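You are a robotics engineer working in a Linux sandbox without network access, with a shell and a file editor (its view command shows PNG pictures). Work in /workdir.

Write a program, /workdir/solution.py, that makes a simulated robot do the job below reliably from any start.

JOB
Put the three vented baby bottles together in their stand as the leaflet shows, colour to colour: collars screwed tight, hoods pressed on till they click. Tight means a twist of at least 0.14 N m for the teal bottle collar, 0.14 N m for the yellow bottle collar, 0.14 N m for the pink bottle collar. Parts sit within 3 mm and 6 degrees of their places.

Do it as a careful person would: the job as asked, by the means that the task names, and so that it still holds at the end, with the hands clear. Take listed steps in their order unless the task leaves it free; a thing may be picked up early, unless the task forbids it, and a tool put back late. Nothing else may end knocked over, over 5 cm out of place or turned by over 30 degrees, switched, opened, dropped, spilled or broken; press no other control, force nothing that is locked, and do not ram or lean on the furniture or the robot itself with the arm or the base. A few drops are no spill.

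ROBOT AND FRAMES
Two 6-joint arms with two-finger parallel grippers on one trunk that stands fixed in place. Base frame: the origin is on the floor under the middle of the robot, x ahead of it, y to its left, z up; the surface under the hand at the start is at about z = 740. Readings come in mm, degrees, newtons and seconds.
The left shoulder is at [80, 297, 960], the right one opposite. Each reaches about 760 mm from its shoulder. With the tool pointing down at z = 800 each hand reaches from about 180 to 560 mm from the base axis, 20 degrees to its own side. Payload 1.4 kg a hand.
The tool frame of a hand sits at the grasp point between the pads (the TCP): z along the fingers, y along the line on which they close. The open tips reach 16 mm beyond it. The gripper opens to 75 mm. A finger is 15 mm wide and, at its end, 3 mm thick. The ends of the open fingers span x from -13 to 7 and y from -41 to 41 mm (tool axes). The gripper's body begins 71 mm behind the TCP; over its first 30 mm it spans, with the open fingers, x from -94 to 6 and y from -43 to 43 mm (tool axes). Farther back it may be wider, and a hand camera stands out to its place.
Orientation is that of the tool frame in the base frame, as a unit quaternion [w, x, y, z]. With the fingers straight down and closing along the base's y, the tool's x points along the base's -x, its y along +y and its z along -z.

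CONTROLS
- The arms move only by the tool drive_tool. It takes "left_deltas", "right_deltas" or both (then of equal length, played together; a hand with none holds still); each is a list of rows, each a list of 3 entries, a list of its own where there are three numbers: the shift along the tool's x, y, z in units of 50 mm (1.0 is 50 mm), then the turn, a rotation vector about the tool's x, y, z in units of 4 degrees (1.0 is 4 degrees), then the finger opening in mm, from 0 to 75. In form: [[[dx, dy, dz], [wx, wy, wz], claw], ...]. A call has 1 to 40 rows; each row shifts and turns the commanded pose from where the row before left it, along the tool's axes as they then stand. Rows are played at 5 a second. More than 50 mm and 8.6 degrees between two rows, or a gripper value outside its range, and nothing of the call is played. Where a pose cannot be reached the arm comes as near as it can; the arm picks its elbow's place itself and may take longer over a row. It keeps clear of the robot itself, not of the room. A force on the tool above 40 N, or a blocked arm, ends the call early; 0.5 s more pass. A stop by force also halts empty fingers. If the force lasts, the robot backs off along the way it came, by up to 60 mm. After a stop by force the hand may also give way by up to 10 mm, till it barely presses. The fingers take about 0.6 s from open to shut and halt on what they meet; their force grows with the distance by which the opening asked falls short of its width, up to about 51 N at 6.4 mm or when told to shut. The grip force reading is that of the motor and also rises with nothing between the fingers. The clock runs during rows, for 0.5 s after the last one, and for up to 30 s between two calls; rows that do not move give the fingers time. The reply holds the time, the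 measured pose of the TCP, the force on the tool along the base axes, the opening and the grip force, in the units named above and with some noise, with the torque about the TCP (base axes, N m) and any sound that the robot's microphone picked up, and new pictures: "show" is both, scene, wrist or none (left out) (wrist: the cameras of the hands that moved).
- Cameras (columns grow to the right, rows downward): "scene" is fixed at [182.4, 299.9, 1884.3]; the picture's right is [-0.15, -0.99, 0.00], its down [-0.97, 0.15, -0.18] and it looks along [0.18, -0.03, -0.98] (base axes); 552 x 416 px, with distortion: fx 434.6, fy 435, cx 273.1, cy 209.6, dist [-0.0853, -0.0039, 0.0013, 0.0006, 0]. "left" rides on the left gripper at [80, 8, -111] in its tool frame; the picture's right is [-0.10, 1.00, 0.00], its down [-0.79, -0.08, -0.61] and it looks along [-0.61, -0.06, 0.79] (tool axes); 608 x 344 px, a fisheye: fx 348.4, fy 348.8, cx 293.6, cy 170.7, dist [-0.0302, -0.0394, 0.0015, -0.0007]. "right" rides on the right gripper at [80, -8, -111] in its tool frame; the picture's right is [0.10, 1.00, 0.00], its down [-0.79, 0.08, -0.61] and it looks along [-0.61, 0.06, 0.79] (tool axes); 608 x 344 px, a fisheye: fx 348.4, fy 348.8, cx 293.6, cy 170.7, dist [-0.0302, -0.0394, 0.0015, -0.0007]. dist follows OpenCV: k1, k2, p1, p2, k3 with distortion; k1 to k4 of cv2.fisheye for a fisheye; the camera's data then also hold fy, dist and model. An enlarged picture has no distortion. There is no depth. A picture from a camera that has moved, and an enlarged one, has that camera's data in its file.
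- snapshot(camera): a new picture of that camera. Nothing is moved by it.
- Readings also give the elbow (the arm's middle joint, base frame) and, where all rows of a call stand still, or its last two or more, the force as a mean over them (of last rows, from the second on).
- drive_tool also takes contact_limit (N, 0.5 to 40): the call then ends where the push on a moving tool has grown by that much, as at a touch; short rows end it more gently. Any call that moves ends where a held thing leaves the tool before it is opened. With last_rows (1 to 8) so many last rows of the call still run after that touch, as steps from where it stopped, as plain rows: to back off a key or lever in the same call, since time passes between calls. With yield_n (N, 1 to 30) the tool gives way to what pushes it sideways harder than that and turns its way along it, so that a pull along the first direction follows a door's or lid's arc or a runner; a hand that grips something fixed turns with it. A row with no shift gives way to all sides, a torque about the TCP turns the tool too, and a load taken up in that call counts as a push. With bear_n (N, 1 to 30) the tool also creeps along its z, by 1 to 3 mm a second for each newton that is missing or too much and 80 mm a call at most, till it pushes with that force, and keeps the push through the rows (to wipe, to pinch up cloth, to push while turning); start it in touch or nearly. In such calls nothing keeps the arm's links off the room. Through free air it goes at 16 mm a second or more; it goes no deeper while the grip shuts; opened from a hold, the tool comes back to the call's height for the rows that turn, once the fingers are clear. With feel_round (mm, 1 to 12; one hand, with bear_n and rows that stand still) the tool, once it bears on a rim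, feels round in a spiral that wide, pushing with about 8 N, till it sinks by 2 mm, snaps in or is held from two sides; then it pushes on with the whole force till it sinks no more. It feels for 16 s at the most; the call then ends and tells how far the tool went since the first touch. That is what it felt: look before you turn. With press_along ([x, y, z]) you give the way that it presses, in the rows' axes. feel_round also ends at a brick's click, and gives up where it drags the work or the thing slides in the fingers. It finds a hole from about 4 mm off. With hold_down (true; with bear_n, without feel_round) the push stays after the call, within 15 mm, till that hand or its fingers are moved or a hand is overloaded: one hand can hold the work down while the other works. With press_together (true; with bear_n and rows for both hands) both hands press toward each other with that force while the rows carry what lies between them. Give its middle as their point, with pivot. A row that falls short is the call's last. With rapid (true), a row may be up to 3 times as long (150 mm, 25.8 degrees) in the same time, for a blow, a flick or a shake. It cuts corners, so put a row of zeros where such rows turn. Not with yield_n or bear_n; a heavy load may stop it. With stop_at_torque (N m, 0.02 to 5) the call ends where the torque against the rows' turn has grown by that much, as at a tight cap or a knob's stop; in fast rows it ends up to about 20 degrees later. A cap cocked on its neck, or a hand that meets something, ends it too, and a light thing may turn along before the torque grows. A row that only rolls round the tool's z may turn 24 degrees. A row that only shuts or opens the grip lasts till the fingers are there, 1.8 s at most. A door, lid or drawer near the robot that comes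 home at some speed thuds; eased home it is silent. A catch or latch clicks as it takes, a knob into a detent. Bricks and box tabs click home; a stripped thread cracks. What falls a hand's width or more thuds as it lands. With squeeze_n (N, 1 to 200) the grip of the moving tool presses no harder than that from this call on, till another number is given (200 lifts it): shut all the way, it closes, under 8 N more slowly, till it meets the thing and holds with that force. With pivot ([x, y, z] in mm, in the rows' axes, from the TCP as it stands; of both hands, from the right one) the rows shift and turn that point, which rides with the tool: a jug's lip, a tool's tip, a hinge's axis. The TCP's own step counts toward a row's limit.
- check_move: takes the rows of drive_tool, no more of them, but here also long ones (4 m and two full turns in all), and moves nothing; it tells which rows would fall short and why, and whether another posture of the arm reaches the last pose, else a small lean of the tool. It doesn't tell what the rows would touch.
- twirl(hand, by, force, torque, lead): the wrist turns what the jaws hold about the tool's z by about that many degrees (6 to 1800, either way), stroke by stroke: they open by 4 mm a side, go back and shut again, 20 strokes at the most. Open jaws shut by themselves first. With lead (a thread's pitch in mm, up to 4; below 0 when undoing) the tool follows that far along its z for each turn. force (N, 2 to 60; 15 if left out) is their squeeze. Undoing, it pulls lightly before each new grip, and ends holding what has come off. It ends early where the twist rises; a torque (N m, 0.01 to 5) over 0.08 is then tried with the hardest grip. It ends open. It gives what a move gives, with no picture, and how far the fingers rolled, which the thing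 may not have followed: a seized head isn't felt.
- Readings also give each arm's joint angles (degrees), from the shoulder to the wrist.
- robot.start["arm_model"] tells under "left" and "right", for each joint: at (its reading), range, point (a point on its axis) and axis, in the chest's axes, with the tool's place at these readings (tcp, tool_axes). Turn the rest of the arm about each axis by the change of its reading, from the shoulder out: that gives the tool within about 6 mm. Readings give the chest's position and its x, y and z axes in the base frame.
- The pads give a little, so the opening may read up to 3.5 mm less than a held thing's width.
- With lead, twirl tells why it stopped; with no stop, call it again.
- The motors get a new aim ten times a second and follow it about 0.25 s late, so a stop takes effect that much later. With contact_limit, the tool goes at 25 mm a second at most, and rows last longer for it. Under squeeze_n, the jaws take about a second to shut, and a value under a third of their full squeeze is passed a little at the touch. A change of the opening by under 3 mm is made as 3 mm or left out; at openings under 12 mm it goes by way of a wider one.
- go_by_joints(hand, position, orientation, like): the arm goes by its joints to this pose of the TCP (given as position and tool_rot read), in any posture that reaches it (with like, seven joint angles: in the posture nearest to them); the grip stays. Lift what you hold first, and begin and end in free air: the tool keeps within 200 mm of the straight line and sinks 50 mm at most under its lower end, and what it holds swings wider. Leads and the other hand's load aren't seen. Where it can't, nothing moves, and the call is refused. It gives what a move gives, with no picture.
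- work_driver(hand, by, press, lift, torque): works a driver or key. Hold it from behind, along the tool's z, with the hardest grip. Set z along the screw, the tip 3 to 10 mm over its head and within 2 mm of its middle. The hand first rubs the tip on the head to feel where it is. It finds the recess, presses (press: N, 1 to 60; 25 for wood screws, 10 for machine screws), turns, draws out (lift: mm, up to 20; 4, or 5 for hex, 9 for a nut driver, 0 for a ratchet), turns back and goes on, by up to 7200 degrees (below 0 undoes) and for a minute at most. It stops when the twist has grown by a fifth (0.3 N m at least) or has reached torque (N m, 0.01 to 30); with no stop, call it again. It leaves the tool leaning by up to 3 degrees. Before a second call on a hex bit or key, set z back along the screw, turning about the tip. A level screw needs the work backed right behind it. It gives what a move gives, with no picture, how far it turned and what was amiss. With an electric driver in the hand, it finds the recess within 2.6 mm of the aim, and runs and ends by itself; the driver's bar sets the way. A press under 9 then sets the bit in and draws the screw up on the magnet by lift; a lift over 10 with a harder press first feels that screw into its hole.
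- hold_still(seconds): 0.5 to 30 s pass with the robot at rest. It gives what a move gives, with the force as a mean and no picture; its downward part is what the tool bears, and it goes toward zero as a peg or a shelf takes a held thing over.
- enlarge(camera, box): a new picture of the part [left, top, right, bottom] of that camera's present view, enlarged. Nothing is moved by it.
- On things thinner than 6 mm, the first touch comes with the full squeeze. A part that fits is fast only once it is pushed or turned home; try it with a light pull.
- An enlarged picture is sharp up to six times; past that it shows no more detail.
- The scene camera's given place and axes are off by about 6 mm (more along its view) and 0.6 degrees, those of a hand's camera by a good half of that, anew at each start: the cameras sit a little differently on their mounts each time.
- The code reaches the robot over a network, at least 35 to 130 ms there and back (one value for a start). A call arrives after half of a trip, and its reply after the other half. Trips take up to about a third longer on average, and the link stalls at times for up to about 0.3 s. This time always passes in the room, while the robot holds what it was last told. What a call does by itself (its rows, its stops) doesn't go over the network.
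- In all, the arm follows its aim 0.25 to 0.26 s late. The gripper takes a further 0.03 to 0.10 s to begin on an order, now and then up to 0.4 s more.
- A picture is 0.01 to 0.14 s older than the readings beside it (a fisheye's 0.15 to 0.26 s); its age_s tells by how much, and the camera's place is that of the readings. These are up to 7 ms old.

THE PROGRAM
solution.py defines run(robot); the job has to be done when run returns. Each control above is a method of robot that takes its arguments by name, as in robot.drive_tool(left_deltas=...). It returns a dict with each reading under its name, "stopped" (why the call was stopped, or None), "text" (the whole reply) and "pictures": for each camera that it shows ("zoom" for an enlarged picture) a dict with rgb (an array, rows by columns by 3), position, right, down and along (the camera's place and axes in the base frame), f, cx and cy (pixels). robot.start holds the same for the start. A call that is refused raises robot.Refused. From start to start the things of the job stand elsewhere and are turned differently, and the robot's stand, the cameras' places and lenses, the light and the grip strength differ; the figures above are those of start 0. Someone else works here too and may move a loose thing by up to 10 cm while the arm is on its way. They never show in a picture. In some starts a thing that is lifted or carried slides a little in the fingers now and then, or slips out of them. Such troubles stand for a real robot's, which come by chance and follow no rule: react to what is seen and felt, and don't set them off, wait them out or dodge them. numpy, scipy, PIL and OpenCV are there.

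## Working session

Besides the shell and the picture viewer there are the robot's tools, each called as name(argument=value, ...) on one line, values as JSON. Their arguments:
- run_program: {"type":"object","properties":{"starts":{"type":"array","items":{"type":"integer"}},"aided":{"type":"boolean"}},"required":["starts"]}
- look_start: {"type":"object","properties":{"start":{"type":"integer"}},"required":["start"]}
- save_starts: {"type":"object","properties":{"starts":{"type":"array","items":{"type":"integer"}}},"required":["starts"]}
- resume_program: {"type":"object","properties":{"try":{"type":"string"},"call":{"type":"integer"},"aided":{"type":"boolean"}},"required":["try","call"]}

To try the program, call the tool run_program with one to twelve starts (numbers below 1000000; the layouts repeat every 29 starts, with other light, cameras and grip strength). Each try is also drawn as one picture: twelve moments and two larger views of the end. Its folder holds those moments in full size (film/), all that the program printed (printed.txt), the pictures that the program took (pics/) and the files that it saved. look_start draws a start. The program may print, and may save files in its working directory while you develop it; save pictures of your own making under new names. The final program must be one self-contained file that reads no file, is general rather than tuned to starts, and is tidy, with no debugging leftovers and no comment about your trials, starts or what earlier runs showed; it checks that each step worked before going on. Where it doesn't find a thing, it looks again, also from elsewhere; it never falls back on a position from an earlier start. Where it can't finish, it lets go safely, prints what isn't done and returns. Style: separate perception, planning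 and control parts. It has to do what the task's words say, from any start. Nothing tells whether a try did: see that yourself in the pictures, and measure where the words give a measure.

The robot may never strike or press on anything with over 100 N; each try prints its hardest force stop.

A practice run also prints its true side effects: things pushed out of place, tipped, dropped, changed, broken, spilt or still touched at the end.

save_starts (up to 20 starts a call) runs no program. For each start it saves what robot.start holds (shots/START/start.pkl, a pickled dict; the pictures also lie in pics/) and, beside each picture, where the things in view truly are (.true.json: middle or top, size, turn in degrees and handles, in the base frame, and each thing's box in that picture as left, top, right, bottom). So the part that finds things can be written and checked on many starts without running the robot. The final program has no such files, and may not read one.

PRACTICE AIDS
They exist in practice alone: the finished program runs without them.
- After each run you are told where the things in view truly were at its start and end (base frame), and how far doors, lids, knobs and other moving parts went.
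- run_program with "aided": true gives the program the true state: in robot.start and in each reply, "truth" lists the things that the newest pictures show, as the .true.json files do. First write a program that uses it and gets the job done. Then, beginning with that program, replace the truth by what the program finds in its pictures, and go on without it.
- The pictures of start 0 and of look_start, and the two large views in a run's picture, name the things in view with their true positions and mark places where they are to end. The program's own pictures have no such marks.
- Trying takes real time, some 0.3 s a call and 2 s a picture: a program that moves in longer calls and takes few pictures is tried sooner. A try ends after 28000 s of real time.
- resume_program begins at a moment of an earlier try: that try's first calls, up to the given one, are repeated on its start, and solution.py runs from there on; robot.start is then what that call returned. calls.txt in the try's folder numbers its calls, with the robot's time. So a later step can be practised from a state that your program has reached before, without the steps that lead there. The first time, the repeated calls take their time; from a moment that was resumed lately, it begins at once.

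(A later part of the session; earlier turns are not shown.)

```bash
cd /workdir && cat src/c_finding.py
```

```text
# ======================================================================================
# Perception, part 2: finding things by their colour and confirming them by their edges.
# ======================================================================================

COLOURS = ("teal", "yellow", "pink")
HUES = {"teal": (180, 16, 0.2), "pink": (13, 22, 0.18), "yellow": (-72, 18, 0.24)}
MATERIALS = {"bottle": "white", "capped": "white", "vent": "blue", "teat": "yellow"}
OTHER_TILTS = {"well": (), "bottle": (90, 180), "capped": (90,), "vent": (78, 180), "teat": (108,),
               "collar": (90, 180), "hood": (92, 180)}
RACK_HEIGHT = 82.0
HANGING = RACK_HEIGHT - 66.5


def ramp(values, low, high):
    return np.clip((values - low) / (high - low), 0, 1).astype(np.float32)


class Palette:
    """How well each pixel of a view matches each material, with the blue table as the white balance."""

    def __init__(self, view):
        logs = np.log(cv2.GaussianBlur(view.rgb.astype(np.float32), (0, 0), 0.7) + 8)
        chroma, light = logs[..., 0] - logs[..., 1] + 1j * (logs[..., 2] - logs[..., 1]), logs.max(2)
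        table = (np.abs(chroma - (-0.2 + 0.13j)) < 0.16) & (light > 3.7)
        if table.mean() > 0.02:
            chroma = chroma - np.median(chroma.real[table]) - 1j * np.median(chroma.imag[table]) + (-0.2 + 0.13j)
        light = light - (np.median(light[table]) if table.mean() > 0.02 else 4.6)
        self.chroma = chroma - (0.02 - 0.07j)
        depth, lit = np.abs(self.chroma), ramp(light, -1.5, -1.1)
        self.maps = {name: self.near_hue(hue, width) * ramp(depth, 0.7 * least, 1.3 * least) * lit
                     for name, (hue, width, least) in HUES.items()}
        bluish = self.near_hue(140, 14) * lit
        self.maps["blue"] = bluish * ramp(depth + 0.15 * np.clip(light, -0.4, 0.7), 0.39, 0.47)
        self.maps["table"] = bluish * ramp(depth, 0.1, 0.18) * (1 - self.maps["blue"])
        greenish = ramp((self.chroma * np.exp(130j * DEG)).real, 0.045, 0.085)
        self.maps["green"] = greenish * ramp(-depth, -0.3, -0.22) * ramp(light, -0.4, -0.1)
        self.maps["white"] = (1 - greenish) * ramp(-depth, -0.22, -0.14) * ramp(light, -0.1, 0.25)
        self.maps["paper"] = ramp(self.chroma.real, -0.1, -0.04) * ramp(light, -0.1, 0.25)

    def near_hue(self, hue, width):
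        return ramp(-np.abs(np.angle(self.chroma * np.exp(-1j * hue * DEG))), -(width + 8) * DEG, -width * DEG)


def material(body):
    return MATERIALS.get(body.kind, body.colour)


def resting(part, xy, tilt=0.0, yaw=0.0):
    """A part at rest on the table with its middle over xy and its axis tilted toward the yaw."""
    axis, lowest = UP * np.cos(tilt) + heading(yaw) * np.sin(tilt), part.shape.corners @ [-np.sin(tilt), np.cos(tilt)]
    return part.moved(np.r_[xy - axis[:2] * part.shape.height / 2, TABLE - lowest.min()], axis)


def stands(body):
    return abs(body.axis[2]) > 0.999 and not hangs(body)


def hangs(body):
    return body.kind == "vent" and body.axis[2] > 0.9 and body.foot[2] > TABLE + 8


def inner_pixels(view, body, others):
    """Pixels just inside the part of a body's outline that the view can show."""
    edges = Edges.of(view, body, others)
    return (edges.pixels - edges.across * max(1.5, 2 / view.pixel_size(body.middle())))[edges.outline]


def colour_share(view, body, others, image):
    """How much of a body is marked in an image of one material, or None if too little of the body shows."""
    pixels = inner_pixels(view, body, others)
    return float(sample(image, pixels).mean()) if len(pixels) >= 12 else None


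def blot_out(view, body, image):
    rings = heading(np.arange(0, 360, 20) * DEG) @ body.axes().T
    circles = [view.project(body.at(h) + (r + 1) * rings) for r, h in body.shape.corners]
    if (body.middle() - view.eye) @ view.axes[:, 2] > 40:
        for pair in zip(circles, circles[1:]):
            cv2.fillConvexPoly(image, cv2.convexHull(np.vstack(pair).round().astype(np.int32)), 0)


def band_colour(view, bottle, others):
    """The colour of the band round a bottle's shoulder, where the view shows it plainly."""
    out = heading(np.arange(0, 360, 8) * DEG) @ bottle.axes().T
    band, wall = bottle.at(76.8) + 26.3 * out, bottle.at(68) + 26.3 * out
    plain = view.clear(view.project(band)) & (np.linalg.norm(view.project(band) - view.project(wall), axis=1) > 3)
    plain &= (unit(view.eye - band) * out).sum(1) > 0.25
    for screen in others:
        plain[plain] = ~screen.screens(band[plain], view.eye)
    if plain.sum() >= 5:
        chroma = view.palette().chroma
        tints = np.array([sample(np.dstack([chroma.real, chroma.imag]).astype(np.float32), view.project(points[plain]))
                          for points in (band, wall)])
        tint = np.median(tints[0] - tints[1], axis=0) @ [1, 1j]
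        for colour in COLOURS:
            if abs(tint) > 0.12 and abs(np.angle(tint * np.exp(-1j * HUES[colour][0] * DEG))) < 28 * DEG:
                return colour
    return None


class Slab:
    """A flat rectangle, given by its middle and its two half sides."""

    def __init__(self, middle, first, second):
        self.frame = np.array([middle, first, second], float)

    def placed(self, xy, yaw):
        middle, first, second = self.frame @ rot_z(yaw).T
        return Slab(middle + [*xy, TABLE], first, second)

    def points(self, spacing):
        a, b = (np.linspace(-1, 1, int(2 * np.linalg.norm(side) / spacing) + 2) for side in self.frame[1:])
        return np.array([(1, *pair) for pair in itertools.product(a, b)]) @ self.frame

    def coordinates(self, points):
        middle, first, second = self.frame
        return (points - middle) @ np.linalg.inv([first, second, unit(np.cross(first, second))])

    def screens(self, points, eye):
        near, far = self.coordinates(points), self.coordinates(eye)
        crossing = near + (far - near) * near[:, 2:] / (near[:, 2:] - far[2] + 1e-9)
        return (near[:, 2] * far[2] < 0) & (np.abs(crossing[:, :2]) < 1).all(1)


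RACK = [Slab((0, 0, RACK_HEIGHT), (25, 0, 0), (0, 89, 0)), Slab((0, 0, 3), (39, 0, 0), (0, 90, 0)),
        Slab((0, 88, 42), (25, 0, 0), (0, 0, 40)), Slab((0, -88, 42), (25, 0, 0), (0, 0, 40))]
LEAFLET = [Slab((72, 0, 130), (72, 0, 130), (0, 210, 0)), Slab((75, 0, 2), (75, 0, 0), (0, 210, 0))]


class Plan:
    """Views redrawn as seen from above, in layers at different heights over the table."""

    CELL = 3.0
    LOW, HIGH = np.array([150.0, -600.0]), np.array([840.0, 800.0])

    def __init__(self, views, around=None, reach=None):
        self.views, self.layers = views, {}
        self.maps = [{name: image.copy() for name, image in view.palette().maps.items()} for view in views]
        self.corner, end = (self.LOW, self.HIGH) if around is None else (around[:2] - reach, around[:2] + reach)
        self.cells = np.stack(np.meshgrid(*(np.arange(a, b, self.CELL) for a, b in zip(self.corner, end)),
                                          indexing="ij"), -1)

    def layer(self, height, name=None):
        """In how many views each cell shows this material, or without a name shows at all."""
        if height not in self.layers:
            points = np.dstack([self.cells, np.full(self.cells.shape[:2], TABLE + height)])
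            pixels = [view.project(points) for view in self.views]
            self.layers[height] = [(p, view.clear(p) & ((points - view.eye) @ view.axes[:, 2] > 20))
                                   for view, p in zip(self.views, pixels)]
        if (height, name) not in self.layers:
            self.layers[height, name] = sum(shown * (np.float32(1) if name is None else sample(maps[name], p))
                                            for maps, (p, shown) in zip(self.maps, self.layers[height]))
        return self.layers[height, name]

    def grid(self, radius):
        steps = np.arange(-int(radius / self.CELL), int(radius / self.CELL) + 1) * self.CELL
        return np.stack(np.meshgrid(steps, steps, indexing="ij"), -1)

    def overlap(self, height, name, stencil):
        return cv2.filter2D(self.layer(height, name), -1, stencil.astype(np.float32), borderType=cv2.BORDER_CONSTANT)

    def likeness(self, body):
        """How much each cell looks as if this body, given with its middle over the origin, stood there."""
        grid = self.grid(np.hypot(body.shape.radius, np.hypot(*body.axis[:2]) * body.shape.height / 2) + 10)
        merit, shown, cells = 0, 0, 1e-9
        for height in range(8, 108, 10):
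            inside = body.shape.contains((np.dstack([grid, np.full(grid.shape[:2], TABLE + height)]) - body.foot)
                                         @ body.axes()).astype(np.uint8)
            if inside.any():
                halo = cv2.dilate(inside, np.ones((7, 7))) - cv2.dilate(inside, np.ones((3, 3)))
                merit += self.overlap(height, material(body), inside - 0.6 * halo * (inside.sum() / halo.sum()))
                shown += self.overlap(height, None, inside)
                cells += inside.sum()
        return merit / np.maximum(shown, 0.7 * cells)

    def fixture(self, patches):
        """The best place and yaw for patches (height, material, x, y, half depth, half width), and its merit."""
        grid, best = self.grid(max(abs(patch[3]) + patch[5] for patch in patches) + 20), (0, None, None)
        for yaw in np.arange(-40, 40.1, 2.5) * DEG:
            own = grid @ rot_z(yaw)[:2, :2]
            stencils = [(height, name, (np.abs(own - (x, y)) < half).all(-1)) for height, name, x, y, *half in patches]
            shares = [self.overlap(height, name, stencil) / (self.overlap(height, None, stencil) + 0.2 * stencil.sum())
                      for height, name, stencil in stencils]
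            merit = np.prod(shares[:3], axis=0) * (1 + sum(shares[3:])) / (1 + len(shares[3:]))
            best = max(best, (merit.max(), self.cells.reshape(-1, 2)[merit.argmax()], yaw), key=lambda found: found[0])
        return best


def find_fixtures(views):
    """The slabs of the drying rack and of the leaflet on its easel."""
    plan = Plan(views)
    rack = plan.fixture([(RACK_HEIGHT, "green", 0, 0, 25, 89), (3, "green", 0, 0, 39, 90)])
    leaflet = plan.fixture([(0, "paper", 14, 0, 14, 205), (0, "table", -10, 0, 10, 205), (120, "paper", 66, 0, 20, 205)]
                           + [(0, name, 8, side * y, 8, 15) for name, y in (("paper", 195), ("table", 228)) for side in (-1, 1)])
    return [[slab.placed(*found[1:]) for slab in slabs] if found[0] > 0.08 else []
            for slabs, found in ((RACK, rack), (LEAFLET, leaflet))]


def confirm(view, guess, others):
    """Fits a guessed part to the view; returns how well its whole outline is borne out, and the part."""
    edges = Edges.of(view, guess, others)
    if edges.outline.sum() < 14:
        return 0, guess
    steps = np.arange(-6, 6.1, min(1.5, 1.5 * view.pixel_size(guess.foot)))
    shifts = np.array(list(itertools.product(steps, steps, [0])))
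    moves = view.project(guess.middle() + shifts) - view.project(guess.middle())
    guess = guess.moved(guess.foot + shifts[edges.evidence(view, edges.pixels + moves[:, None]).argmax()])
    fit = Fit(view, guess, others, (4, 4, 0.5), 0 if stands(guess) else 5 * DEG)
    return fit.quality * min(1, 0.25 + fit.shown), fit.body


def clash(a, b):
    """Whether two parts would take up the same room."""
    spans = [np.array([body.at(h) for h in np.linspace(0.2, 0.8, 4) * body.shape.height]) for body in (a, b)]
    nearest = np.linalg.norm((spans[0][:, None] - spans[1])[..., :2], axis=2).min()
    return nearest < 0.7 * max(a.shape.radius, b.shape.radius) + 6


def overlap_in(view, a, b):
    """Whether two parts would cover much the same pixels of a view."""
    heads = [view.project(body.at(75) if body.kind == "vent" else body.middle()) for body in (a, b)]
    return np.linalg.norm(heads[0] - heads[1]) * view.pixel_size(a.foot) < max(a.shape.radius, b.shape.radius)


def has_support(body, slabs):
    """Whether a part is on the table, or else has the rack's top under its head."""
    return not hangs(body) or any(np.linalg.norm(slab.points(4) - body.at(67), axis=1).min() < 19 for slab in slabs[:1])


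def likely_places(plan, part, toppled):
    """Ways in which a part could be at rest, in the order in which the colours speak for them."""
    models = [resting(part, (0, 0))]
    if part.kind == "vent":
        models.append(models[0].moved(models[0].foot + HANGING * UP))
    if toppled:
        models += [resting(part, (0, 0), tilt * DEG, yaw * DEG) for tilt in OTHER_TILTS[part.kind]
                   for yaw in (range(0, 360, 15) if tilt < 180 else [0])]
    guesses = []
    for model in models:
        merit = cv2.GaussianBlur(plan.likeness(model), (0, 0), 0.7)
        peaks = (merit == cv2.dilate(merit, np.ones((9, 9)))) & (merit > 0.25)
        guesses += [(m, model.moved(model.foot + [*xy, 0])) for m, xy in zip(merit[peaks], plan.cells[peaks])]
    return [guess for _, guess in sorted(guesses, key=lambda pair: -pair[0])]


def find_parts(plan, wanted, known, slabs, toppled=False):
    """Parts like the wanted ones that a view shows besides the known ones, with their merits."""
    view, maps, found, parts = plan.views[0], plan.maps[0], [], {}
    for body in known:
        blot_out(view, body, maps[material(body)])
    for part in wanted:
        guesses = (guess for guess in likely_places(plan, part, toppled)
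                   if has_support(guess, slabs) and not any(clash(guess, body) for body in known))
        count = 40 if toppled else 6 if part.colour else 16
        found += [confirm(view, guess, known + slabs) for guess in itertools.islice(guesses, count)]
    for merit, body in sorted(found, key=lambda pair: -pair[0] - 0.1 * hangs(pair[1])):
        if merit > 0.62 and not any(clash(body, other) for other in (*parts, *known)):
            if (colour_share(view, body, [*parts, *known, *slabs], maps[material(body)]) or 0) > 0.55:
                parts[body] = merit
                blot_out(view, body, maps[material(body)])
    return parts
```

```bash
cd /workdir && cat src/d_atlas.py src/e_eyes.py
```

```text
# ======================================================================================
# Perception, part 3: one filter for the errors of arms and cameras and the parts' places.
# ======================================================================================

def besides(things, *excluded):
    return [thing for thing in things if thing not in excluded]


def register(view, bodies, screens, doubt, prior):
    """Corrects the pose of a view by the bodies in it; doubt is the angle by which they may seem off."""
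    def all_edges(spacing):
        found = [Edges.of(view, body, besides(screens, body), spacing) for body in bodies]
        return Edges.joined([edges.only(edges.outline) for edges in found])

    if doubt > 0.35 * DEG:
        edges = all_edges(5)
        if len(edges) < 10:
            return
        edges = edges.only(np.unique(np.linspace(0, len(edges) - 1, 250).astype(int)))
        best, sweep = (0, view.axes), np.arange(-20, 21) * 0.4 * DEG
        sweep = sweep[np.abs(sweep) <= 3 * doubt]
        for roll in sweep[np.abs(np.arange(len(sweep)) - len(sweep) // 2) % 4 == 0]:
            turns = np.array(list(itertools.product(sweep, sweep, [roll])))
            choices = view.axes @ Rotation.from_rotvec(turns).as_matrix()
            merits = edges.evidence(view, view.project_own((edges.points - view.eye) @ choices))
            best = max(best, (merits.max(), choices[merits.argmax()]), key=lambda choice: choice[0])
        view.axes = best[1]
    total = np.zeros(6)
    for reach in (10, 8, 6, 4, 3, 2) if doubt > 0.7 * DEG else (4, 2):
        edges = all_edges(6)
        if len(edges) < 10:
            return
        step, _ = robust_step(view.leverage(edges), *edges.match(view, reach), reach / 3, 4 * prior, -total)
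        view.shift(step)
        total += step


class Atlas:
    """A Kalman filter over the scene camera's error, both arms' errors and the foot of every known part."""

    COLUMNS = {"scene": np.arange(6), "left": np.arange(6, 33), "right": np.arange(33, 60)}
    JITTER = np.diag(np.r_[np.full(3, 0.3), np.full(3, 0.1 * DEG)] ** 2)
    DRIFT = np.r_[np.array([0.03, 0.03, 0.03, 0.05, 0.05, 0.05]) * DEG, np.zeros(21)]

    def __init__(self):
        self.models = {side: ArmModel(side) for side in SIDES}
        self.state = np.r_[np.zeros(6), ArmModel.EXPECTED, ArmModel.EXPECTED]
        self.covariance = np.diag(np.r_[7, 7, 9, np.full(3, 0.6 * DEG), ArmModel.SPREAD, ArmModel.SPREAD] ** 2)
        self.bodies = []

    def columns(self, body):
        return 60 + 3 * self.bodies.index(body) + np.arange(3)

    def add(self, body, spread=(30, 30, 0.3)):
        self.bodies.append(body)
        self.state = np.r_[self.state, body.foot]
        self.covariance = np.pad(self.covariance, (0, 3))
        self.loosen(body, spread)

    def remove(self, body):
        columns = self.columns(body)
        self.state = np.delete(self.state, columns)
        self.covariance = np.delete(np.delete(self.covariance, columns, 0), columns, 1)
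        self.bodies.remove(body)

    def loosen(self, body, spread):
        columns = self.columns(body)
        self.covariance[columns, columns] += np.square(spread)

    def adopt(self, state, covariance):
        self.state, self.covariance = state, (covariance + covariance.T) / 2
        for side, model in self.models.items():
            model.errors = state[self.COLUMNS[side]]
        for body, foot in zip(self.bodies, state[60:].reshape(-1, 3)):
            body.foot = foot.copy()

    def learn_mount(self, side, picture, gap):
        """Takes the hand camera's place on its gripper from the outline of the open fingers."""
        model, view, columns = self.models[side], View(picture), self.COLUMNS[side][ArmModel.MOUNT]
        view.eye, view.axes = model.mount()
        information = fit_mount(view, gap)
        seen = np.r_[view.eye - model.nominal_mount[0], turn_of(view.axes @ model.nominal_mount[1].T)]
        noise = 4 * np.linalg.inv(information + 1e-4 * np.eye(6)) + self.JITTER
        gain = self.covariance[:, columns] @ np.linalg.inv(self.covariance[np.ix_(columns, columns)] + noise)
        self.adopt(self.state + gain @ (seen - self.state[columns]), self.covariance - gain @ self.covariance[columns])

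    def sight_lines(self, camera, bodies, state):
        """The bodies' middles in a camera's axes, and how they follow the state and the camera's pose."""
        columns = self.COLUMNS[camera.name]
        eye, axes = camera.pose(state[columns])
        nudged = [camera.pose(state[columns] + 1e-5 * e) for e in np.eye(len(columns))]
        by_errors = np.array([np.r_[e - eye, turn_of(a @ axes.T)] for e, a in nudged]).T / 1e-5
        rays = np.array([state[self.columns(body)] + body.middle() - body.foot - eye for body in bodies])
        by_pose = np.vstack([axes.T @ np.hstack([-np.eye(3), np.cross(np.eye(3), ray)]) for ray in rays])
        by_state = np.zeros((len(by_pose), len(state)))
        by_state[:, columns] = by_pose @ by_errors
        for k, body in enumerate(bodies):
            by_state[3 * k:3 * k + 3, self.columns(body)] = axes.T
        return (rays @ axes).ravel(), by_state, by_pose, by_errors

    def landmarks(self, view):
        shown = [body for body in self.bodies if view.shows(view.project(body.middle()), -15)
                 and (body.middle() - view.eye) @ view.axes[:, 2] > 40]
        return sorted(shown, key=lambda body: np.linalg.norm(body.middle() - view.eye))

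    def orient(self, view, camera, screens):
        """Finds the pose of a new view from the known parts in it."""
        columns, bodies = self.COLUMNS[camera.name], self.landmarks(view)[:12]
        if camera.name in SIDES:
            self.covariance[columns, columns] += self.DRIFT ** 2
        if bodies:
            rays, by_state, _, by_errors = self.sight_lines(camera, bodies, self.state)
            spreads = np.diag(by_state @ self.covariance @ by_state.T).reshape(-1, 3)[:, :2].mean(1)
            doubt = np.median(np.sqrt(spreads) / np.linalg.norm(rays.reshape(-1, 3), axis=1))
            prior = by_errors @ self.covariance[np.ix_(columns, columns)] @ by_errors.T + 9 * self.JITTER
            register(view, bodies, screens, doubt, np.linalg.inv(prior))

    def learn(self, view, camera, screens, most=None, among=None):
        """Updates everything from an oriented view; returns the parts that it shows where they were thought."""
        fits = {body: Fit(view, body, besides(screens, body), reaches=(4, 2, 1.5))
                for body in self.landmarks(view)[:most] if among is None or body in among}
        bodies = [body for body, fit in fits.items() if fit.quality > 0.55 and fit.count >= 14]
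        while bodies:
            seen = np.ravel([(fits[body].body.middle() - view.eye) @ view.axes for body in bodies])
            noise = block_diag(*(view.axes.T @ fits[body].scatter(view) @ view.axes for body in bodies))
            state = self.state
            for _ in range(2):
                rays, by_state, by_pose, _ = self.sight_lines(camera, bodies, state)
                surprise = seen - rays + by_state @ (state - self.state)
                weight = np.linalg.inv(by_state @ self.covariance @ by_state.T + by_pose @ self.JITTER @ by_pose.T + noise)
                gain = self.covariance @ by_state.T @ weight
                state = self.state + gain @ surprise
            pulls = (weight @ surprise).reshape(-1, 3)
            oddness = [pull @ np.linalg.solve(weight[3 * k:3 * k + 3, 3 * k:3 * k + 3], pull)
                       for k, pull in enumerate(pulls)]
            if max(oddness) < 25:
                self.adopt(state, self.covariance - gain @ by_state @ self.covariance)
                break
            del bodies[int(np.argmax(oddness))]
        view.eye, view.axes = camera.pose(self.state[self.COLUMNS[camera.name]])
        return bodies


class SceneCamera:
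    name = "scene"

    def __init__(self, view):
        self.eye, self.axes = view.eye, view.axes

    def pose(self, errors):
        return self.eye + errors[:3], turn(errors[3:]) @ self.axes


class HandCamera:
    def __init__(self, side, q, slack):
        self.name, self.q, self.slack, self.model = side, q, slack, ArmModel(side)

    def pose(self, errors):
        self.model.errors = errors
        return self.model.camera(self.q, self.slack)


# ======================================================================================
# Perception, part 4: taking pictures and keeping track of every part.
# ======================================================================================

INVENTORY = [Body(kind, colour, np.zeros(3)) for kind in ("well", "collar", "hood") for colour in COLOURS] \
    + [Body(kind, None, np.zeros(3)) for kind in ("bottle", "vent", "teat")]


class Eyes:
    """Knows what is where: the loose parts and wells (in the atlas), what the wells hold, and the fixtures."""

    def __init__(self, robot, arms, atlas):
        self.robot, self.arms, self.atlas = robot, arms, atlas
        self.stacks = {colour: [] for colour in COLOURS}
        self.slabs, self.merits = [], {}

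    def known(self, kind, colour=None):
        """The loose parts or wells of a kind, the surest first."""
        bodies = [body for body in self.atlas.bodies if body.kind == kind and colour in (None, body.colour)]
        return sorted(bodies, key=lambda body: -self.merits[body])

    def well(self, colour):
        return next(iter(self.known("well", colour)), None)

    def held(self):
        return [arm.held.carried(*arm.pose()) for arm in self.arms.values() if arm.held]

    def stacked(self):
        return [part for well in self.known("well") for part in well.contents()]

    def things(self):
        return self.atlas.bodies + self.stacked() + self.slabs

    def note(self, body, merit=1.0, spread=(30, 30, 0.3)):
        if body.kind == "well":
            body.stack = self.stacks[body.colour]
        self.atlas.add(body, spread)
        self.merits[body] = merit

    def forget(self, body):
        if body in self.merits:
            self.atlas.remove(body)
            del self.merits[body]

    def missing(self):
        """Patterns of the parts whose place isn't known."""
        present = self.atlas.bodies + [part for stack in self.stacks.values() for part in stack] + self.held()
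        lacking = []
        for part in INVENTORY:
            count = sum(body.kind.replace("capped", "bottle") == part.kind and part.colour in (None, body.colour)
                        for body in present)
            if count < (1 if part.colour else 3):
                lacking.append(part.moved(part.foot))
                lacking[-1].stack = self.stacks[part.colour] if part.kind == "well" else ()
        return lacking

    def scene_view(self):
        """The scene camera's picture of the table, put together from enlarged tiles."""
        whole = View(self.robot.start["pictures"]["scene"])
        corners = whole.project(list(itertools.product((150, 480, 820), (-550, 100, 750), (TABLE, TABLE + 120))))
        low, high = np.maximum(corners.min(0), 0), np.minimum(corners.max(0), whole.size)
        cuts = [np.linspace(a, b, int((b - a) / 220) + 2) for a, b in zip(low, high)]
        boxes = [np.clip([left - 8, top - 8, right + 8, bottom + 8], 0, np.tile(whole.size, 2))
                 for left, right in zip(cuts[0], cuts[0][1:]) for top, bottom in zip(cuts[1], cuts[1][1:])]
        view = View(mosaic([self.robot.enlarge(camera="scene", box=box.astype(int).tolist())["pictures"]["zoom"]
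                            for box in boxes]))
        return view, SceneCamera(view)

    def hand_view(self, arm, calibrate=False):
        picture = self.robot.snapshot(camera=arm.side)["pictures"][arm.side]
        if calibrate:
            self.atlas.learn_mount(arm.side, picture, arm.gap)
        return View(picture), HandCamera(arm.side, arm.q, arm.slack)

    def look(self, arm=None, wanted=None, toppled=False, calibrate=False):
        """Takes a picture with a hand's camera or the scene's and brings the knowledge up to date by it."""
        view, camera = self.hand_view(arm, calibrate) if arm else self.scene_view()
        view.eye, view.axes = camera.pose(self.atlas.state[Atlas.COLUMNS[camera.name]])
        if arm:
            hide_fingers(view, *arm.pose(), arm.gap)
        self.atlas.orient(view, camera, self.things() + self.held())
        confirmed = self.review(view, camera, 10 if arm and not wanted else 30)
        self.discover(view, camera, confirmed, wanted or self.missing(), toppled)
        return view

    def review(self, view, camera, most):
        """Learns from the parts that are where they were, and forgets those where the bare table shows."""
        screens = self.things() + self.held()
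        confirmed = self.atlas.learn(view, camera, screens, most)
        for body in self.atlas.landmarks(view):
            others = besides(screens, body)
            if body in confirmed:
                self.merits[body] += 1
                if body.kind == "bottle":
                    body.colour = band_colour(view, body, others) or body.colour
            elif view.pixel_size(body.foot) < 2 and (colour_share(view, body, others, view.palette().maps["table"]) or 0) > 0.7:
                self.forget(body)
        return confirmed

    def discover(self, view, camera, confirmed, wanted, toppled):
        """Searches a view for parts; a find replaces a part of its kind that wasn't confirmed in that spot."""
        if not wanted:
            return
        doubtful = [body for body in self.atlas.landmarks(view) if body not in confirmed]
        known = besides(self.atlas.bodies, *doubtful) + self.stacked() + self.held()
        found = find_parts(Plan([view]), wanted, known, self.slabs, toppled)
        for body, merit in found.items():
            rivals = [other for other in doubtful if other in self.merits and material(other) == material(body)
                      and overlap_in(view, body, other)]
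            if all(self.merits[rival] < 2.5 for rival in rivals) and not any(
                    clash(body, other) for other in besides(self.atlas.bodies, *rivals)):
                for rival in rivals:
                    self.forget(rival)
                if body.kind == "bottle":
                    body.colour = band_colour(view, body, known + besides(found, body))
                self.note(body, merit, (30, 30, 0.3 if stands(body) else 2))
        self.atlas.learn(view, camera, self.things() + self.held(), among=list(found))

    def locate(self, view, guess, others, sway=0.0):
        """A close measurement of a part that is about where it is thought to be, or None if it isn't there."""
        _, guess = confirm(view, guess, others)
        fit = Fit(view, guess, others, (3, 3, 1.2), sway)
        return fit.body if fit.quality > 0.5 and fit.count >= 25 else None
```

```bash
cd /workdir && cat old/e_control_v1.py exp/paths.py exp/dev.py exp/scr.py exp/e11.py tmp/t8.py tmp/off.py
```

```text
# ======================================================================================
# Control, part 1: two soft arms with friction in their joints.
# ======================================================================================

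class Setback(Exception):
    """A step did not work out; the job looks again and retries it."""


class Rig:
    """The link to the robot: keeps both arms' readings up to date and notes what is heard."""

    def __init__(self, robot):
        self.robot, self.heard = robot, ""
        self.arms = {side: Arm(self, side, robot.start) for side in SIDES}

    def drive(self, **arguments):
        reply = self.robot.drive_tool(**arguments)
        self.heard += " ".join(line for line in reply["text"].splitlines() if line.startswith("heard"))
        for arm in self.arms.values():
            arm.read(reply)
        if reply["stopped"]:
            for arm in self.arms.values():
                arm.aim = forward(arm.side, arm.q)
            raise Setback(reply["stopped"])


class Arm:
    """Drives one arm in joint space. Each joint's aim leads the joint by what its friction takes."""

    STIFFNESS = np.array([80.0, 80.0, 80.0, 10.0, 10.0, 10.0])
    FRICTION = np.array([0.3, 0.45, 1.1, 1.15, 0.8, 0.85]) * DEG
    FRICTION_BY_LOAD = np.array([0, 0.13, 0, 0.15, 0, 0]) * DEG
    SAG = np.array([0, -0.2, 0, -0.1, 0, 0]) * DEG
    LAG = np.array([0, 0, 0, 0.09, 0.09, 0.09])
    LEAST_STEP = np.array([0.03, 0.03, 0.03, 0.06, 0.08, 0.15]) * DEG
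    PLAY = 0.12 * DEG

    def __init__(self, rig, side, readings):
        self.rig, self.side, self.model = rig, side, ArmModel(side)
        self.read(readings)
        self.aim, self.claw = forward(side, self.q), self.gap
        self.slack, self.bias, self.more_friction = np.zeros(6), np.zeros(6), np.zeros(6)
        self.held = None

    def read(self, reply):
        side, s = self.side, SIDES[self.side]
        j = reply[side + "_joint angles"]
        q = np.array([s * j[0], j[1], j[3], j[4], s * (j[5] - 90), s * j[6]]) * DEG
        shifts = jacobian(side, q)[:3]
        missing = np.array(reply[side + "_position"]) - forward(side, q)[0]
        self.q = q + shifts.T @ np.linalg.solve(shifts @ shifts.T + np.eye(3) * (0.2 / (0.03 * DEG)) ** 2, missing)
        self.gap = reply[side + "_finger_gap"]
        self.force = np.array(reply[side + "_wrist_force"])
        self.moment = np.array(reply[side + "_moment"])

    def pose(self):
        return self.model.tool(self.q, self.slack)

    def play(self, aims, **options):
        """Sends joint aims as rows of tool steps, one aim to a row unless the step is too long."""
        rows, poses = [], []
        tcp, axes = self.aim
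        for q in aims:
            goal, goal_axes = forward(self.side, q)
            shift, spin = goal - tcp, turn_of(axes.T @ goal_axes)
            parts = int(max(np.linalg.norm(shift) / 49, np.linalg.norm(spin) / (8.5 * DEG))) + 1
            for _ in range(parts):
                rows.append([(axes.T @ shift / parts / 50).tolist(), (spin / parts / (4 * DEG)).tolist(), self.claw])
                tcp, axes = tcp + shift / parts, axes @ turn(spin / parts)
                poses.append((tcp, axes))
        for first in range(0, len(rows), 40):
            self.aim = poses[first:first + 40][-1]
            self.rig.drive(**{self.side + "_deltas": rows[first:first + 40]}, **options)

    def follow(self, path, pushes=None):
        """Takes the joints along a path; pushes are downward forces to exert at its points on top of that."""
        aims, ways, at, way = [], [], self.q, np.zeros(6)
        for k, q in enumerate(path):
            going = np.abs(q - at) > self.LEAST_STEP
            way, step = np.where(going, np.sign(q - at), way), np.where(going, q - at, 0)
            at, self.slack = at + step, np.clip(self.slack + step / self.PLAY, -1, 1)
            friction = self.FRICTION + self.FRICTION_BY_LOAD * np.abs(weight_torques(self.side, q)) + self.more_friction
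            load = 0 if pushes is None else self.push_torques(q, pushes[k]) / self.STIFFNESS
            aims.append(at + self.SAG + self.bias + load)
            ways.append(way * friction)
        speeds = np.gradient(np.array([self.q, *path, path[-1]]), 0.2, axis=0)[1:-1]
        self.play([*(np.array(aims) + ways + speeds * self.LAG), *(aims[-1] + k * ways[-1] for k in (1, 1, 0.5))])
        if pushes is None:
            short = np.clip(at - self.q, -0.6 * DEG, 0.6 * DEG) * np.abs(way)
            self.bias += 0.3 * short
            self.more_friction += 0.3 * short * way

    def push_torques(self, q, force):
        tcp, axes = forward(self.side, q)
        return jacobian(self.side, q, tcp + axes @ PINCH)[2] * -force / 1000

    def settle(self, tcp, axes, tolerance=0.5, tries=3):
        """Corrects what friction left of a move, until the pinch point is over its place."""
        for _ in range(tries):
            now, now_axes = self.pose()
            off = tcp + axes @ PINCH - now - now_axes @ PINCH
            if np.hypot(off[0], off[1]) < tolerance and abs(off[2]) < 2 * tolerance:
                return
            rates = jacobian(self.side, self.q, now + now_axes @ PINCH) * np.repeat([1, 60], 3)[:, None]
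            wanted = np.r_[off, 60 * turn_of(axes @ now_axes.T)]
            step = np.linalg.solve(rates.T @ rates + np.eye(6) * 40 ** 2, rates.T @ wanted)
            step = np.where(np.abs(step) > self.LEAST_STEP, step, 0)
            self.follow([self.q + step + (np.sign(step) - self.slack) * np.abs(np.sign(step))
                         * self.model.errors[ArmModel.PLAY]])

    def grip(self, opening, **options):
        self.claw = float(opening)
        self.play([inverse(self.side, *self.aim)] * 2, **options)
def line(arm, tcp, axes, step=10.0):
    start, start_axes = arm.pose()
    spin = turn_of(axes @ start_axes.T)
    count = int(max(np.linalg.norm(tcp - start) / step, np.linalg.norm(spin) / (6 * DEG))) + 1
    goal = arm.model.joints(tcp, axes, arm.slack)
    if goal is None: return None
    slack = np.clip(arm.slack+(goal - arm.q)/arm.PLAY,-1,1)
    path = [arm.model.joints(start + (tcp - start) * t, turn(spin * t) @ start_axes, slack) for t in np.r_[np.arange(1, count), count - 0.5, count - 0.2, count] / count]
    return None if any(q is None for q in path) else path
def sweep(arm, goal):
    ends = [forward(arm.side, arm.q + (goal - arm.q) * t) for t in np.linspace(0, 1, 7)]
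    length = sum(max(np.linalg.norm(a[0] - b[0]) / 34, np.linalg.norm(turn_of(a[1].T @ b[1])) / (6 * DEG)) for a, b in zip(ends, ends[1:]))
    count = int(length) + 2
    speed = np.minimum(np.minimum(np.arange(count) + 1, count - np.arange(count)), 3)
    return [arm.q + (goal - arm.q) * t for t in np.cumsum(speed) / speed.sum()]

import pickle, time, re
np.set_printoptions(precision=2,suppress=True,linewidth=200)
class Logged:
    def __init__(s,robot): s.r=robot; s.start=robot.start; s.Refused=robot.Refused; s.truth=robot.start.get('truth'); s.n=0; s.clock=0
    def __getattr__(s,name):
        f=getattr(s.r,name)
        def g(**kw):
            r=f(**kw); s.n+=1; s.last=r; s.clock=r.get('clock',s.clock)
            if 'truth' in r: s.truth=r['truth']
            extra=[l for l in r['text'].split('\n') if not re.match(r'(clock|left_|right_|chest|taken|left joints|right joints|[\d.]+ times)',l)]
            if extra or r['stopped']: print('   [%d %s]'%(s.n,name),r['stopped'],extra)
            return r
        return g
def show(A,tag=''):
    p,R=A.pose(); print(tag,'#%d'%A.robot.n,'p',p,'z',R[:,2]/DEG*[1,1,0],'lead',(A.aimed_joints()-A.q)/DEG,'F',A.force,'M',A.moment,'gap',A.gap,A.grip_force)
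def save(name,obj): pickle.dump(obj,open(name,'wb'))
def overlay(view,bodies,name,scale=1.5):
    im=cv2.resize(view.rgb[...,::-1],None,fx=scale,fy=scale,interpolation=cv2.INTER_CUBIC).copy()
    for b in bodies:
        for u in Edges.of(view,b,[o for o in bodies if o is not b]).pixels: cv2.circle(im,tuple(np.round(((u+.5)*scale-.5)*16).astype(int)),11,(0,0,255),-1,cv2.LINE_AA,4)
    cv2.imwrite(name,im)
def truth_bodies(tr):
    out=[]
    for t in tr:
        c=np.array(t['centre']); n=t['name']
        if n=='bottle stand':
            for k,col in zip((-1,0,1),('teal','yellow','pink')): out.append(Body('well',col,c-[0,0,16]+k*80*heading(t['yaw']*DEG)))
        else:
            kind='collar' if 'collar' in n else 'hood' if 'hood' in n else 'bottle' if 'bottle' in n else 'vent' if 'vent' in n else 'teat'
            out.append(Body(kind,n.split()[0] if kind not in('vent','teat') else None,c-[0,0,SHAPES[kind].height/2]))
    return out
def near(robot,p,r=45):
    print('   truth:',[(t['name'].split()[-1],t['centre'],'tilt',t['tilt'],'yaw',t['yaw'],t['foot_top_z'],{k:v for k,v in t.items() if k not in('name','centre','tilt','yaw','foot_top_z','size','box')}) for t in robot.truth if flat_distance(t['centre'],p)<r])
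LOG=[]
def log(A,tag):
    LOG.append(dict(tag=tag,side=A.side,q=A.q.copy(),aim=A.aimed_joints(),F=A.force,M=A.moment,way=A.way.copy())); save('log.pkl',LOG)
def orbit(A,centre,R0,pinch,a0,a1,dz0=0,dz1=0,press=0,rate=5,twist=0,rest=2):
    n=int(abs(a1-a0)/(rate*DEG))+2; sp=np.minimum(np.minimum(np.arange(n)+1,n-np.arange(n)),2); ts=np.cumsum(sp)/sp.sum()
    path=[];load=[]
    for t in ts:
        R=rot_z(-(a0+(a1-a0)*t))@R0; c=centre+UP*(dz0+(dz1-dz0)*t); q=A.model.joints(c-R@pinch,R); path.append(q)
        load.append(jacobian(A.side,q,c+forward(A.side,q)[0]-(c-R@pinch)).T@np.r_[0,0,-press*1e-3,0,0,-twist])
    return A.follow(path,load=load,learn=False,rest=rest)
def st(robot,p,cam='left'):
    robot.snapshot(camera=cam); return ' '.join('%s z%d t%d y%d (%d,%d)'%(t['name'].split()[-1][:4],t['foot_top_z'][0],t['tilt'],t['yaw'],*t['centre'][:2]) for t in robot.truth if flat_distance(t['centre'],p)<30 and t['name'].split()[-1] in('bottle','collar','stand','hood'))
def orbit2(A,centre,R0,pinch,a0,a1,t0,t1,w0,w1,rate=4,rest=2,n=None):
    n=n or int(abs(a1-a0)/(rate*DEG))+2; sp=np.minimum(np.minimum(np.arange(n)+1,n-np.arange(n)),2); ts=np.cumsum(sp)/sp.sum()
    path=[];load=[]; piv=np.r_[centre[:2],760]
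    for t in ts:
        T=turn(np.array(t0)*(1-t)+np.array(t1)*t); R=T@rot_z(-(a0+(a1-a0)*t))@R0; c=piv+T@(centre-piv); q=A.model.joints(c-R@pinch,R); path.append(q); w=np.array(w0)*(1-t)+np.array(w1)*t
        p,Rn=forward(A.side,q); load.append(jacobian(A.side,q,p+R@pinch).T@np.r_[w[:3]*1e-3,w[3:]])
    return A.follow(path,load=load,learn=False,rest=rest)
def run(robot):
    robot=Logged(robot); rig=Rig(robot); D=dict(scene=[],wrist=[],truth={})
    def note():
        for t in robot.truth: D['truth'][(t['name'],tuple(t['centre']))]=t
    note()
    for A in rig.arms.values(): A.follow(sweep(A,np.array([80 if A.side=='left' else -10,-35,130,70,0,0])*DEG))
    pic=robot.snapshot(camera='scene')['pictures']['scene']; v=View(pic); D['scene0']=pic; note(); D['q0']={s:A.q.copy() for s,A in rig.arms.items()}
    u=v.project(np.array([(x,y,z) for x in (150,480,810) for y in (-530,100,730) for z in (740,860)],float))
    lo=np.maximum(u.min(0),0); hi=np.minimum(u.max(0),v.size); n=np.ceil((hi-lo)/200).astype(int); step=(hi-lo)/n
    for i in range(n[0]):
        for j in range(n[1]):
            a=np.maximum(lo+step*[i,j]-6,0); b=np.minimum(lo+step*[i+1,j+1]+6,v.size)
            D['scene'].append(robot.enlarge(camera='scene',box=[int(x) for x in (*a,*b)])['pictures']['zoom'])
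    for A in rig.arms.values():
        s=SIDES[A.side]
        for q in ([(25,-25,130,60,0,-15),(-5,-15,115,75,0,20),(-45,-25,130,60,0,0),(-25,0,110,70,12,-25),(10,-35,130,70,0,0)] if s<0 else [(10,-25,130,60,0,15),(45,-25,130,60,0,-10),(25,0,110,70,-12,25),(0,-35,130,70,0,0)]):
            A.follow(sweep(A,np.array(q)*DEG)); pic=robot.snapshot(camera=A.side)['pictures'][A.side]; note()
            D['wrist'].append(dict(side=A.side,q=A.q.copy(),slack=A.slack.copy(),gap=A.gap,pic=pic,truth=robot.truth))
    save('survey.pkl',D)
exec(open('/workdir/tmp/off.py').read())
class FakeArm:
    held=None
    def __init__(s,side,model): s.side,s.model=side,model
    def pose(s): return s.model.tool(s.q,s.slack)
class FakeRobot:
    def snapshot(s,camera): return {'pictures':{camera:s.pic}}
def replay(i,verbose=True):
    D=survey(i); at=Atlas(); arms={s:FakeArm(s,at.models[s]) for s in SIDES}; R=FakeRobot(); E=Eyes(R,arms,at); t0=time.time()
    def sv(): v=View(mosaic(D['scene'])); return v,SceneCamera(v)
    E.scene_view=sv; V=[E.look(wanted=INVENTORY)]; n=[len(at.bodies)]; E.slabs=sum(find_fixtures(V),[])
    for w in D['wrist']:
        A=arms[w['side']]; A.q,A.slack,A.gap,R.pic=w['q'],w['slack'],w['gap'],w['pic']; V.append(E.look(A,INVENTORY,calibrate=True)); n.append(len(at.bodies))
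    E.slabs=sum(find_fixtures(V),[]); T=truth_bodies(list(D['truth'].values())); pairs=[(b,min(T,key=lambda t:np.linalg.norm(t.middle()-b.middle())+50*(t.kind!=b.kind))) for b in at.bodies]
    d=np.array([b.middle()-t.middle() for b,t in pairs]); A=np.array([[1,*t.foot[:2]] for b,t in pairs]); good=np.linalg.norm(d-np.median(d,0),axis=1)<10; r=d-A@np.linalg.lstsq(A[good],d[good],rcond=None)[0]
    if verbose: print(i,n,'%.0fs'%(time.time()-t0),'shift',np.median(d,0),'res',np.abs(r[good]).max(0),'missing',E.missing(),'odd',[(b,t,round(E.merits[b],1),x.round()) for (b,t),x in zip(pairs,r) if np.linalg.norm(x)>3 or b.colour!=t.colour or b.kind!=t.kind],'low',sorted(round(m,1) for m in E.merits.values())[:3],len(E.slabs))
    return E
if __name__=='__main__':
    for i in sorted(SURV): replay(i)
import sys,glob,pickle,time; sys.path.insert(0,'/workdir')
from mont import montage
for f in sorted(glob.glob('/workdir/src/[a-g]_*.py')):
    if 'd_control' not in f: exec(compile(open(f).read(),f,'exec'))
exec(open('/workdir/exp/dev.py').read())
SURV={int(f.split('start')[1].split('/')[0]):f for f in sorted(glob.glob('/workdir/runs/02[34]_start*/survey.pkl'))}
def survey(i): return pickle.load(open(SURV[i],'rb'))
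def draw(view,bodies,scale=1.0):
    overlay(view,bodies,'/workdir/tmp/_o.png',scale); return cv2.imread('/workdir/tmp/_o.png')
def tbodies(D):
    T=list(D['truth'].values()); B=truth_bodies([t for t in T if t['tilt']<3]); return B
```

```bash
cd /workdir && cat exp/asm.py exp/e7.py exp/e9.py; ls runs; cat start0/pics/000_scene.json | head -50
```

```text
G=np.array([1.,0,10]); HG=dict(bottle=64,vent=83.5,teat=10,collar=9,hood=13); WID=dict(bottle=52,vent=14,teat=31,collar=50,hood=50.5); SQ=dict(bottle=25,vent=15,teat=8,collar=25,hood=20)
def look(A):
    v=View(A.robot.snapshot(camera=A.side)['pictures'][A.side]); v.eye,v.axes=A.model.camera(A.q,A.way); hide_fingers(v,*A.pose(),A.gap); return v
def goto(A,p,R):
    q=A.model.joints(np.array(p,float),R); A.follow(A.sweep(q))
def top(A,p,R,z):
    while A.model.joints(np.array([p[0],p[1],z+8]),R) is None and z>760: z-=5
    return z
def resync(A,q):
    p,R=forward(A.side,q); r=A.robot.go_by_joints(hand=A.side,position=p.tolist(),orientation=Rotation.from_matrix(R).as_quat()[[3,0,1,2]].tolist()); A.aim=(p,R); A.read(r)
def azi(A,p): d=p-arm_base(A.side); return np.arctan2(d[1],d[0])
def pick(A,b,lean=0,daz=0):
    R=tool_axes(azi(A,b.foot)+daz,lean); tcp=b.at(HG[b.kind])-R@G; up=b.shape.height-HG[b.kind]+22
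    goto(A,[tcp[0],tcp[1],top(A,tcp,R,930)],R); A.follow(A.line(tcp+[0,0,up+10],R,25),claw=min(75,WID[b.kind]+22)); A.follow(A.line(tcp+[0,0,up],R,5))
    v=look(A); f=Fit(v,b); print('pick',b,'seen',f.body.foot-b.foot,f.quality); b=f.body; tcp=b.at(HG[b.kind])-R@G
    A.follow(A.line(tcp+[0,0,10],R,7)); A.follow(A.line(tcp+[0,0,3],R,3)); A.follow(A.line(tcp,R,3)); print('  err',A.pose()[0]-tcp)
    A.grip(WID[b.kind]+6); A.grip(0,2,squeeze_n=SQ[b.kind]); show(A,'gripped'); p,R2=A.pose(); held=(R2.T@(b.foot-p),R2.T@UP)
    A.follow(A.line(p+[0,0,25],R,8)); v=look(A); p,R2=A.pose(); f=Fit(v,b.moved(p+R2@held[0],R2@held[1]),sway=4*DEG); overlay(v,[f.body],f'o_{A.robot.n}_held.png')
    h2=(R2.T@(f.body.foot-p),R2.T@f.body.axis); print('  in hand',held[0],held[1]/DEG,'->',h2[0],h2[1]/DEG,f.quality); near(A.robot,p)
    A.follow(A.line([p[0],p[1],top(A,p,R,950)],R,30)); return b,h2
def hold_pose(A,held,foot,R):
    R=swing(R@held[1],UP)@R; return foot-R@held[0],R
def hover(A,b,held,target,stack,seat_h,clear,lean=0,daz=0):
    R=tool_axes(azi(A,target.foot)+daz,lean); tcp,R=hold_pose(A,held,target.at(seat_h+clear),R)
    goto(A,[tcp[0],tcp[1],max(950,tcp[2]+10)],R); A.follow(A.line(tcp+[0,0,8],R,20)); A.follow(A.line(tcp,R,4))
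    v=look(A); p,R2=A.pose(); g=b.moved(p+R2@held[0],R2@held[1]); f=Fit(v,g,[target]+stack,sway=2*DEG); t=Fit(v,target,[f.body]+stack)
    overlay(v,[f.body,t.body]+stack,f'o_{A.robot.n}_hover.png'); print('hover held',f.body.foot-g.foot,f.body.axis/DEG,f.quality,'target',t.body.foot-target.foot,t.quality)
    held=(R2.T@(f.body.foot-p),R2.T@f.body.axis); tcp,R=hold_pose(A,held,t.body.at(seat_h),R)
    return tcp,R,held
def lower(A,tcp,R,hs):
    for h in hs: A.follow(A.line(tcp+[0,0,h],R,3),learn=h>2); print('  h',h,'err',A.pose()[0]-tcp-[0,0,h],'F',A.force)
def release(A,w):
    A.grip(min(75,w),2); p,R=A.pose(); A.follow(A.line(p+[0,0,15],R,5)); A.follow(A.line([p[0],p[1],950],R,30)); A.robot.snapshot(camera='scene'); near(A.robot,p)
class P(pickle.Pickler):
    def reducer_override(s,o):
        if type(o).__name__=='Shape' : return (str,('SHAPE',))
        if type(o).__module__=='<run_path>' and not isinstance(o,type):
            return (dict,([('__cls',type(o).__name__),('__vars',{k:v for k,v in vars(o).items() if k!='robot'})],))
        return NotImplemented
def revive(o,robot,memo):
    if isinstance(o,dict) and '__cls' in o:
        if id(o) in memo: return memo[id(o)]
        c=globals()[o['__cls']]; x=c.__new__(c); memo[id(o)]=x; vars(x).update({k:revive(v,robot,memo) for k,v in o['__vars'].items()})
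        if o['__cls']=='Body': x.shape=SHAPES[x.kind]
        else: x.robot=robot
        return x
    if isinstance(o,dict): return {k:revive(v,robot,memo) for k,v in o.items()}
    if isinstance(o,(list,tuple)): return type(o)(revive(v,robot,memo) for v in o)
    return o
def ck(robot,name,**kw):
    P(open(f'ck_{name}.pkl','wb')).dump(kw); print('CHECKPOINT',name,robot.n)
def load(robot,path): return revive(pickle.load(open(path,'rb')),robot,{})
def run(robot):
    robot=Logged(robot); K=load(robot,'/workdir/runs/017_start0/ck_t.pkl'); A,B=K['arms']; tcp=K['tcp']; c=K['c']; R0=K['R0']; a=K['a']
    orbit(A,c,R0,G,a,a+.01); A.grip(66,2); orbit(A,c,R0,G,a,0,0,60); robot.snapshot(camera='scene')
    T=truth_bodies(robot.truth); get=lambda k,p: min((b for b in T if b.kind==k),key=lambda b:flat_distance(b.foot,p))
    well=get('well',(444,245)); bottle=Body('bottle','yellow',well.at(8)); teat=Body('teat',None,bottle.at(110)); collar=Body('collar','yellow',bottle.at(96))
    goto(A,[420,150,960],tool_axes(-25*DEG,40*DEG))
    b,held=pick(A,get('hood',(650,23)),lean=42*DEG); show(A)
    goto(A,[430,150,960],tool_axes(-25*DEG,42*DEG))
    goto(B,[340,-60,870],tool_axes(65*DEG,58*DEG)); c=look(B).project(A.pose()[0]-[0,0,20]); robot.enlarge(camera='right',box=[int(c[0]-55),max(0,int(c[1]-55)),int(c[0]+55),int(c[1]+55)])
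    goto(B,[380,90,850],tool_axes(60*DEG,58*DEG))
    tcp,R,held=hover(A,b,held,collar,[teat,bottle,well],13.8,48,lean=42*DEG); lower(A,tcp,R,(25,12,7,4))
    ck(robot,'hood',arms=[A,B],tcp=tcp,R=R,held=held,collar=collar)
    A.grip(0,2,squeeze_n=40); show(A,'sq')
    for f in (0,3,6,9,12,16,20,25):
        q=A.model.joints(tcp,R); p,Rn=forward(A.side,q); A.follow([q]*2,load=[jacobian(A.side,q,p+Rn@G).T@np.r_[0,0,-f*1e-3,0,0,0]]*2,learn=False)
        print('f',f,'e',A.pose()[0]-tcp,'F',A.force,st(robot,tcp,'right')[26:])
    q=A.model.joints(tcp,R); A.follow([q]*2); release(A,66); c=look(B).project(collar.at(20)); robot.enlarge(camera='right',box=[int(c[0]-55),max(0,int(c[1]-55)),int(c[0]+55),int(c[1]+55)])
def run(robot):
    robot=Logged(robot); rig=Rig(robot); A=rig.arms['left']; B=rig.arms['right']; B.follow(sweep(B,np.array([0,-25,130,60,0,0])*DEG)); rng=np.random.default_rng(1); out=[]
    for k in range(14):
        az=rng.uniform(-35,30)*DEG; r=rng.uniform(280,520); lean=max(15,(r-400)/4)*DEG; R=tool_axes(az+rng.uniform(-.4,.4),lean); p=arm_base('left')+heading(az)*r; p[2]=900
        A.follow(sweep(A,A.model.joints(p+[0,0,60],R))); es=[A.pose()[0]-p-[0,0,60]]
        A.follow(line(A,p+[0,0,6],R,8)); es.append(A.pose()[0]-p-[0,0,6])
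        for t in range(3): A.settle(p+[0,0,6],R,tries=1); es.append(A.pose()[0]-p-[0,0,6])
        A.follow(line(A,p,R,3)); es.append(A.pose()[0]-p); A.grip(50+k%2*20); es.append(A.pose()[0]-p)
        out.append([(np.hypot(*e[:2]),abs(e[2])) for e in es]); print(np.array(out[-1])[:,0],file=open('l.txt','a'))
    out=np.array(out); print('lateral rms',np.sqrt((out[...,0]**2).mean(0)),'max',out[...,0].max(0)); print('z rms',np.sqrt((out[...,1]**2).mean(0)),'max',out[...,1].max(0)); print(A.bias/DEG,A.more_friction/DEG)
002_start1
003_start0
004_start0
005_start0
006_start0
007_start0
007_start3
008_start0
009_start0
010_start0
011_start0
012_start0
013_start0
014_start0
015_start0
016_start0
017_start0
018_start0
019_start0
020_start0
021_start0
021_start6
022_start0
022_start6
023_start0
023_start10
024_start11
024_start14
024_start17
024_start2
024_start3
024_start5
024_start6
024_start8
{"position": [182.4, 299.9, 1884.3], "right": [-0.153, -0.9882, 0.0], "down": [-0.9718, 0.1505, -0.1816], "along": [0.1795, -0.0278, -0.9834], "f": 434.6, "cx": 273.1, "cy": 209.6, "fy": 435.0, "dist": [-0.0853, -0.0039, 0.0013, 0.0006, 0], "model": "radial", "age_s": 0.061}
```

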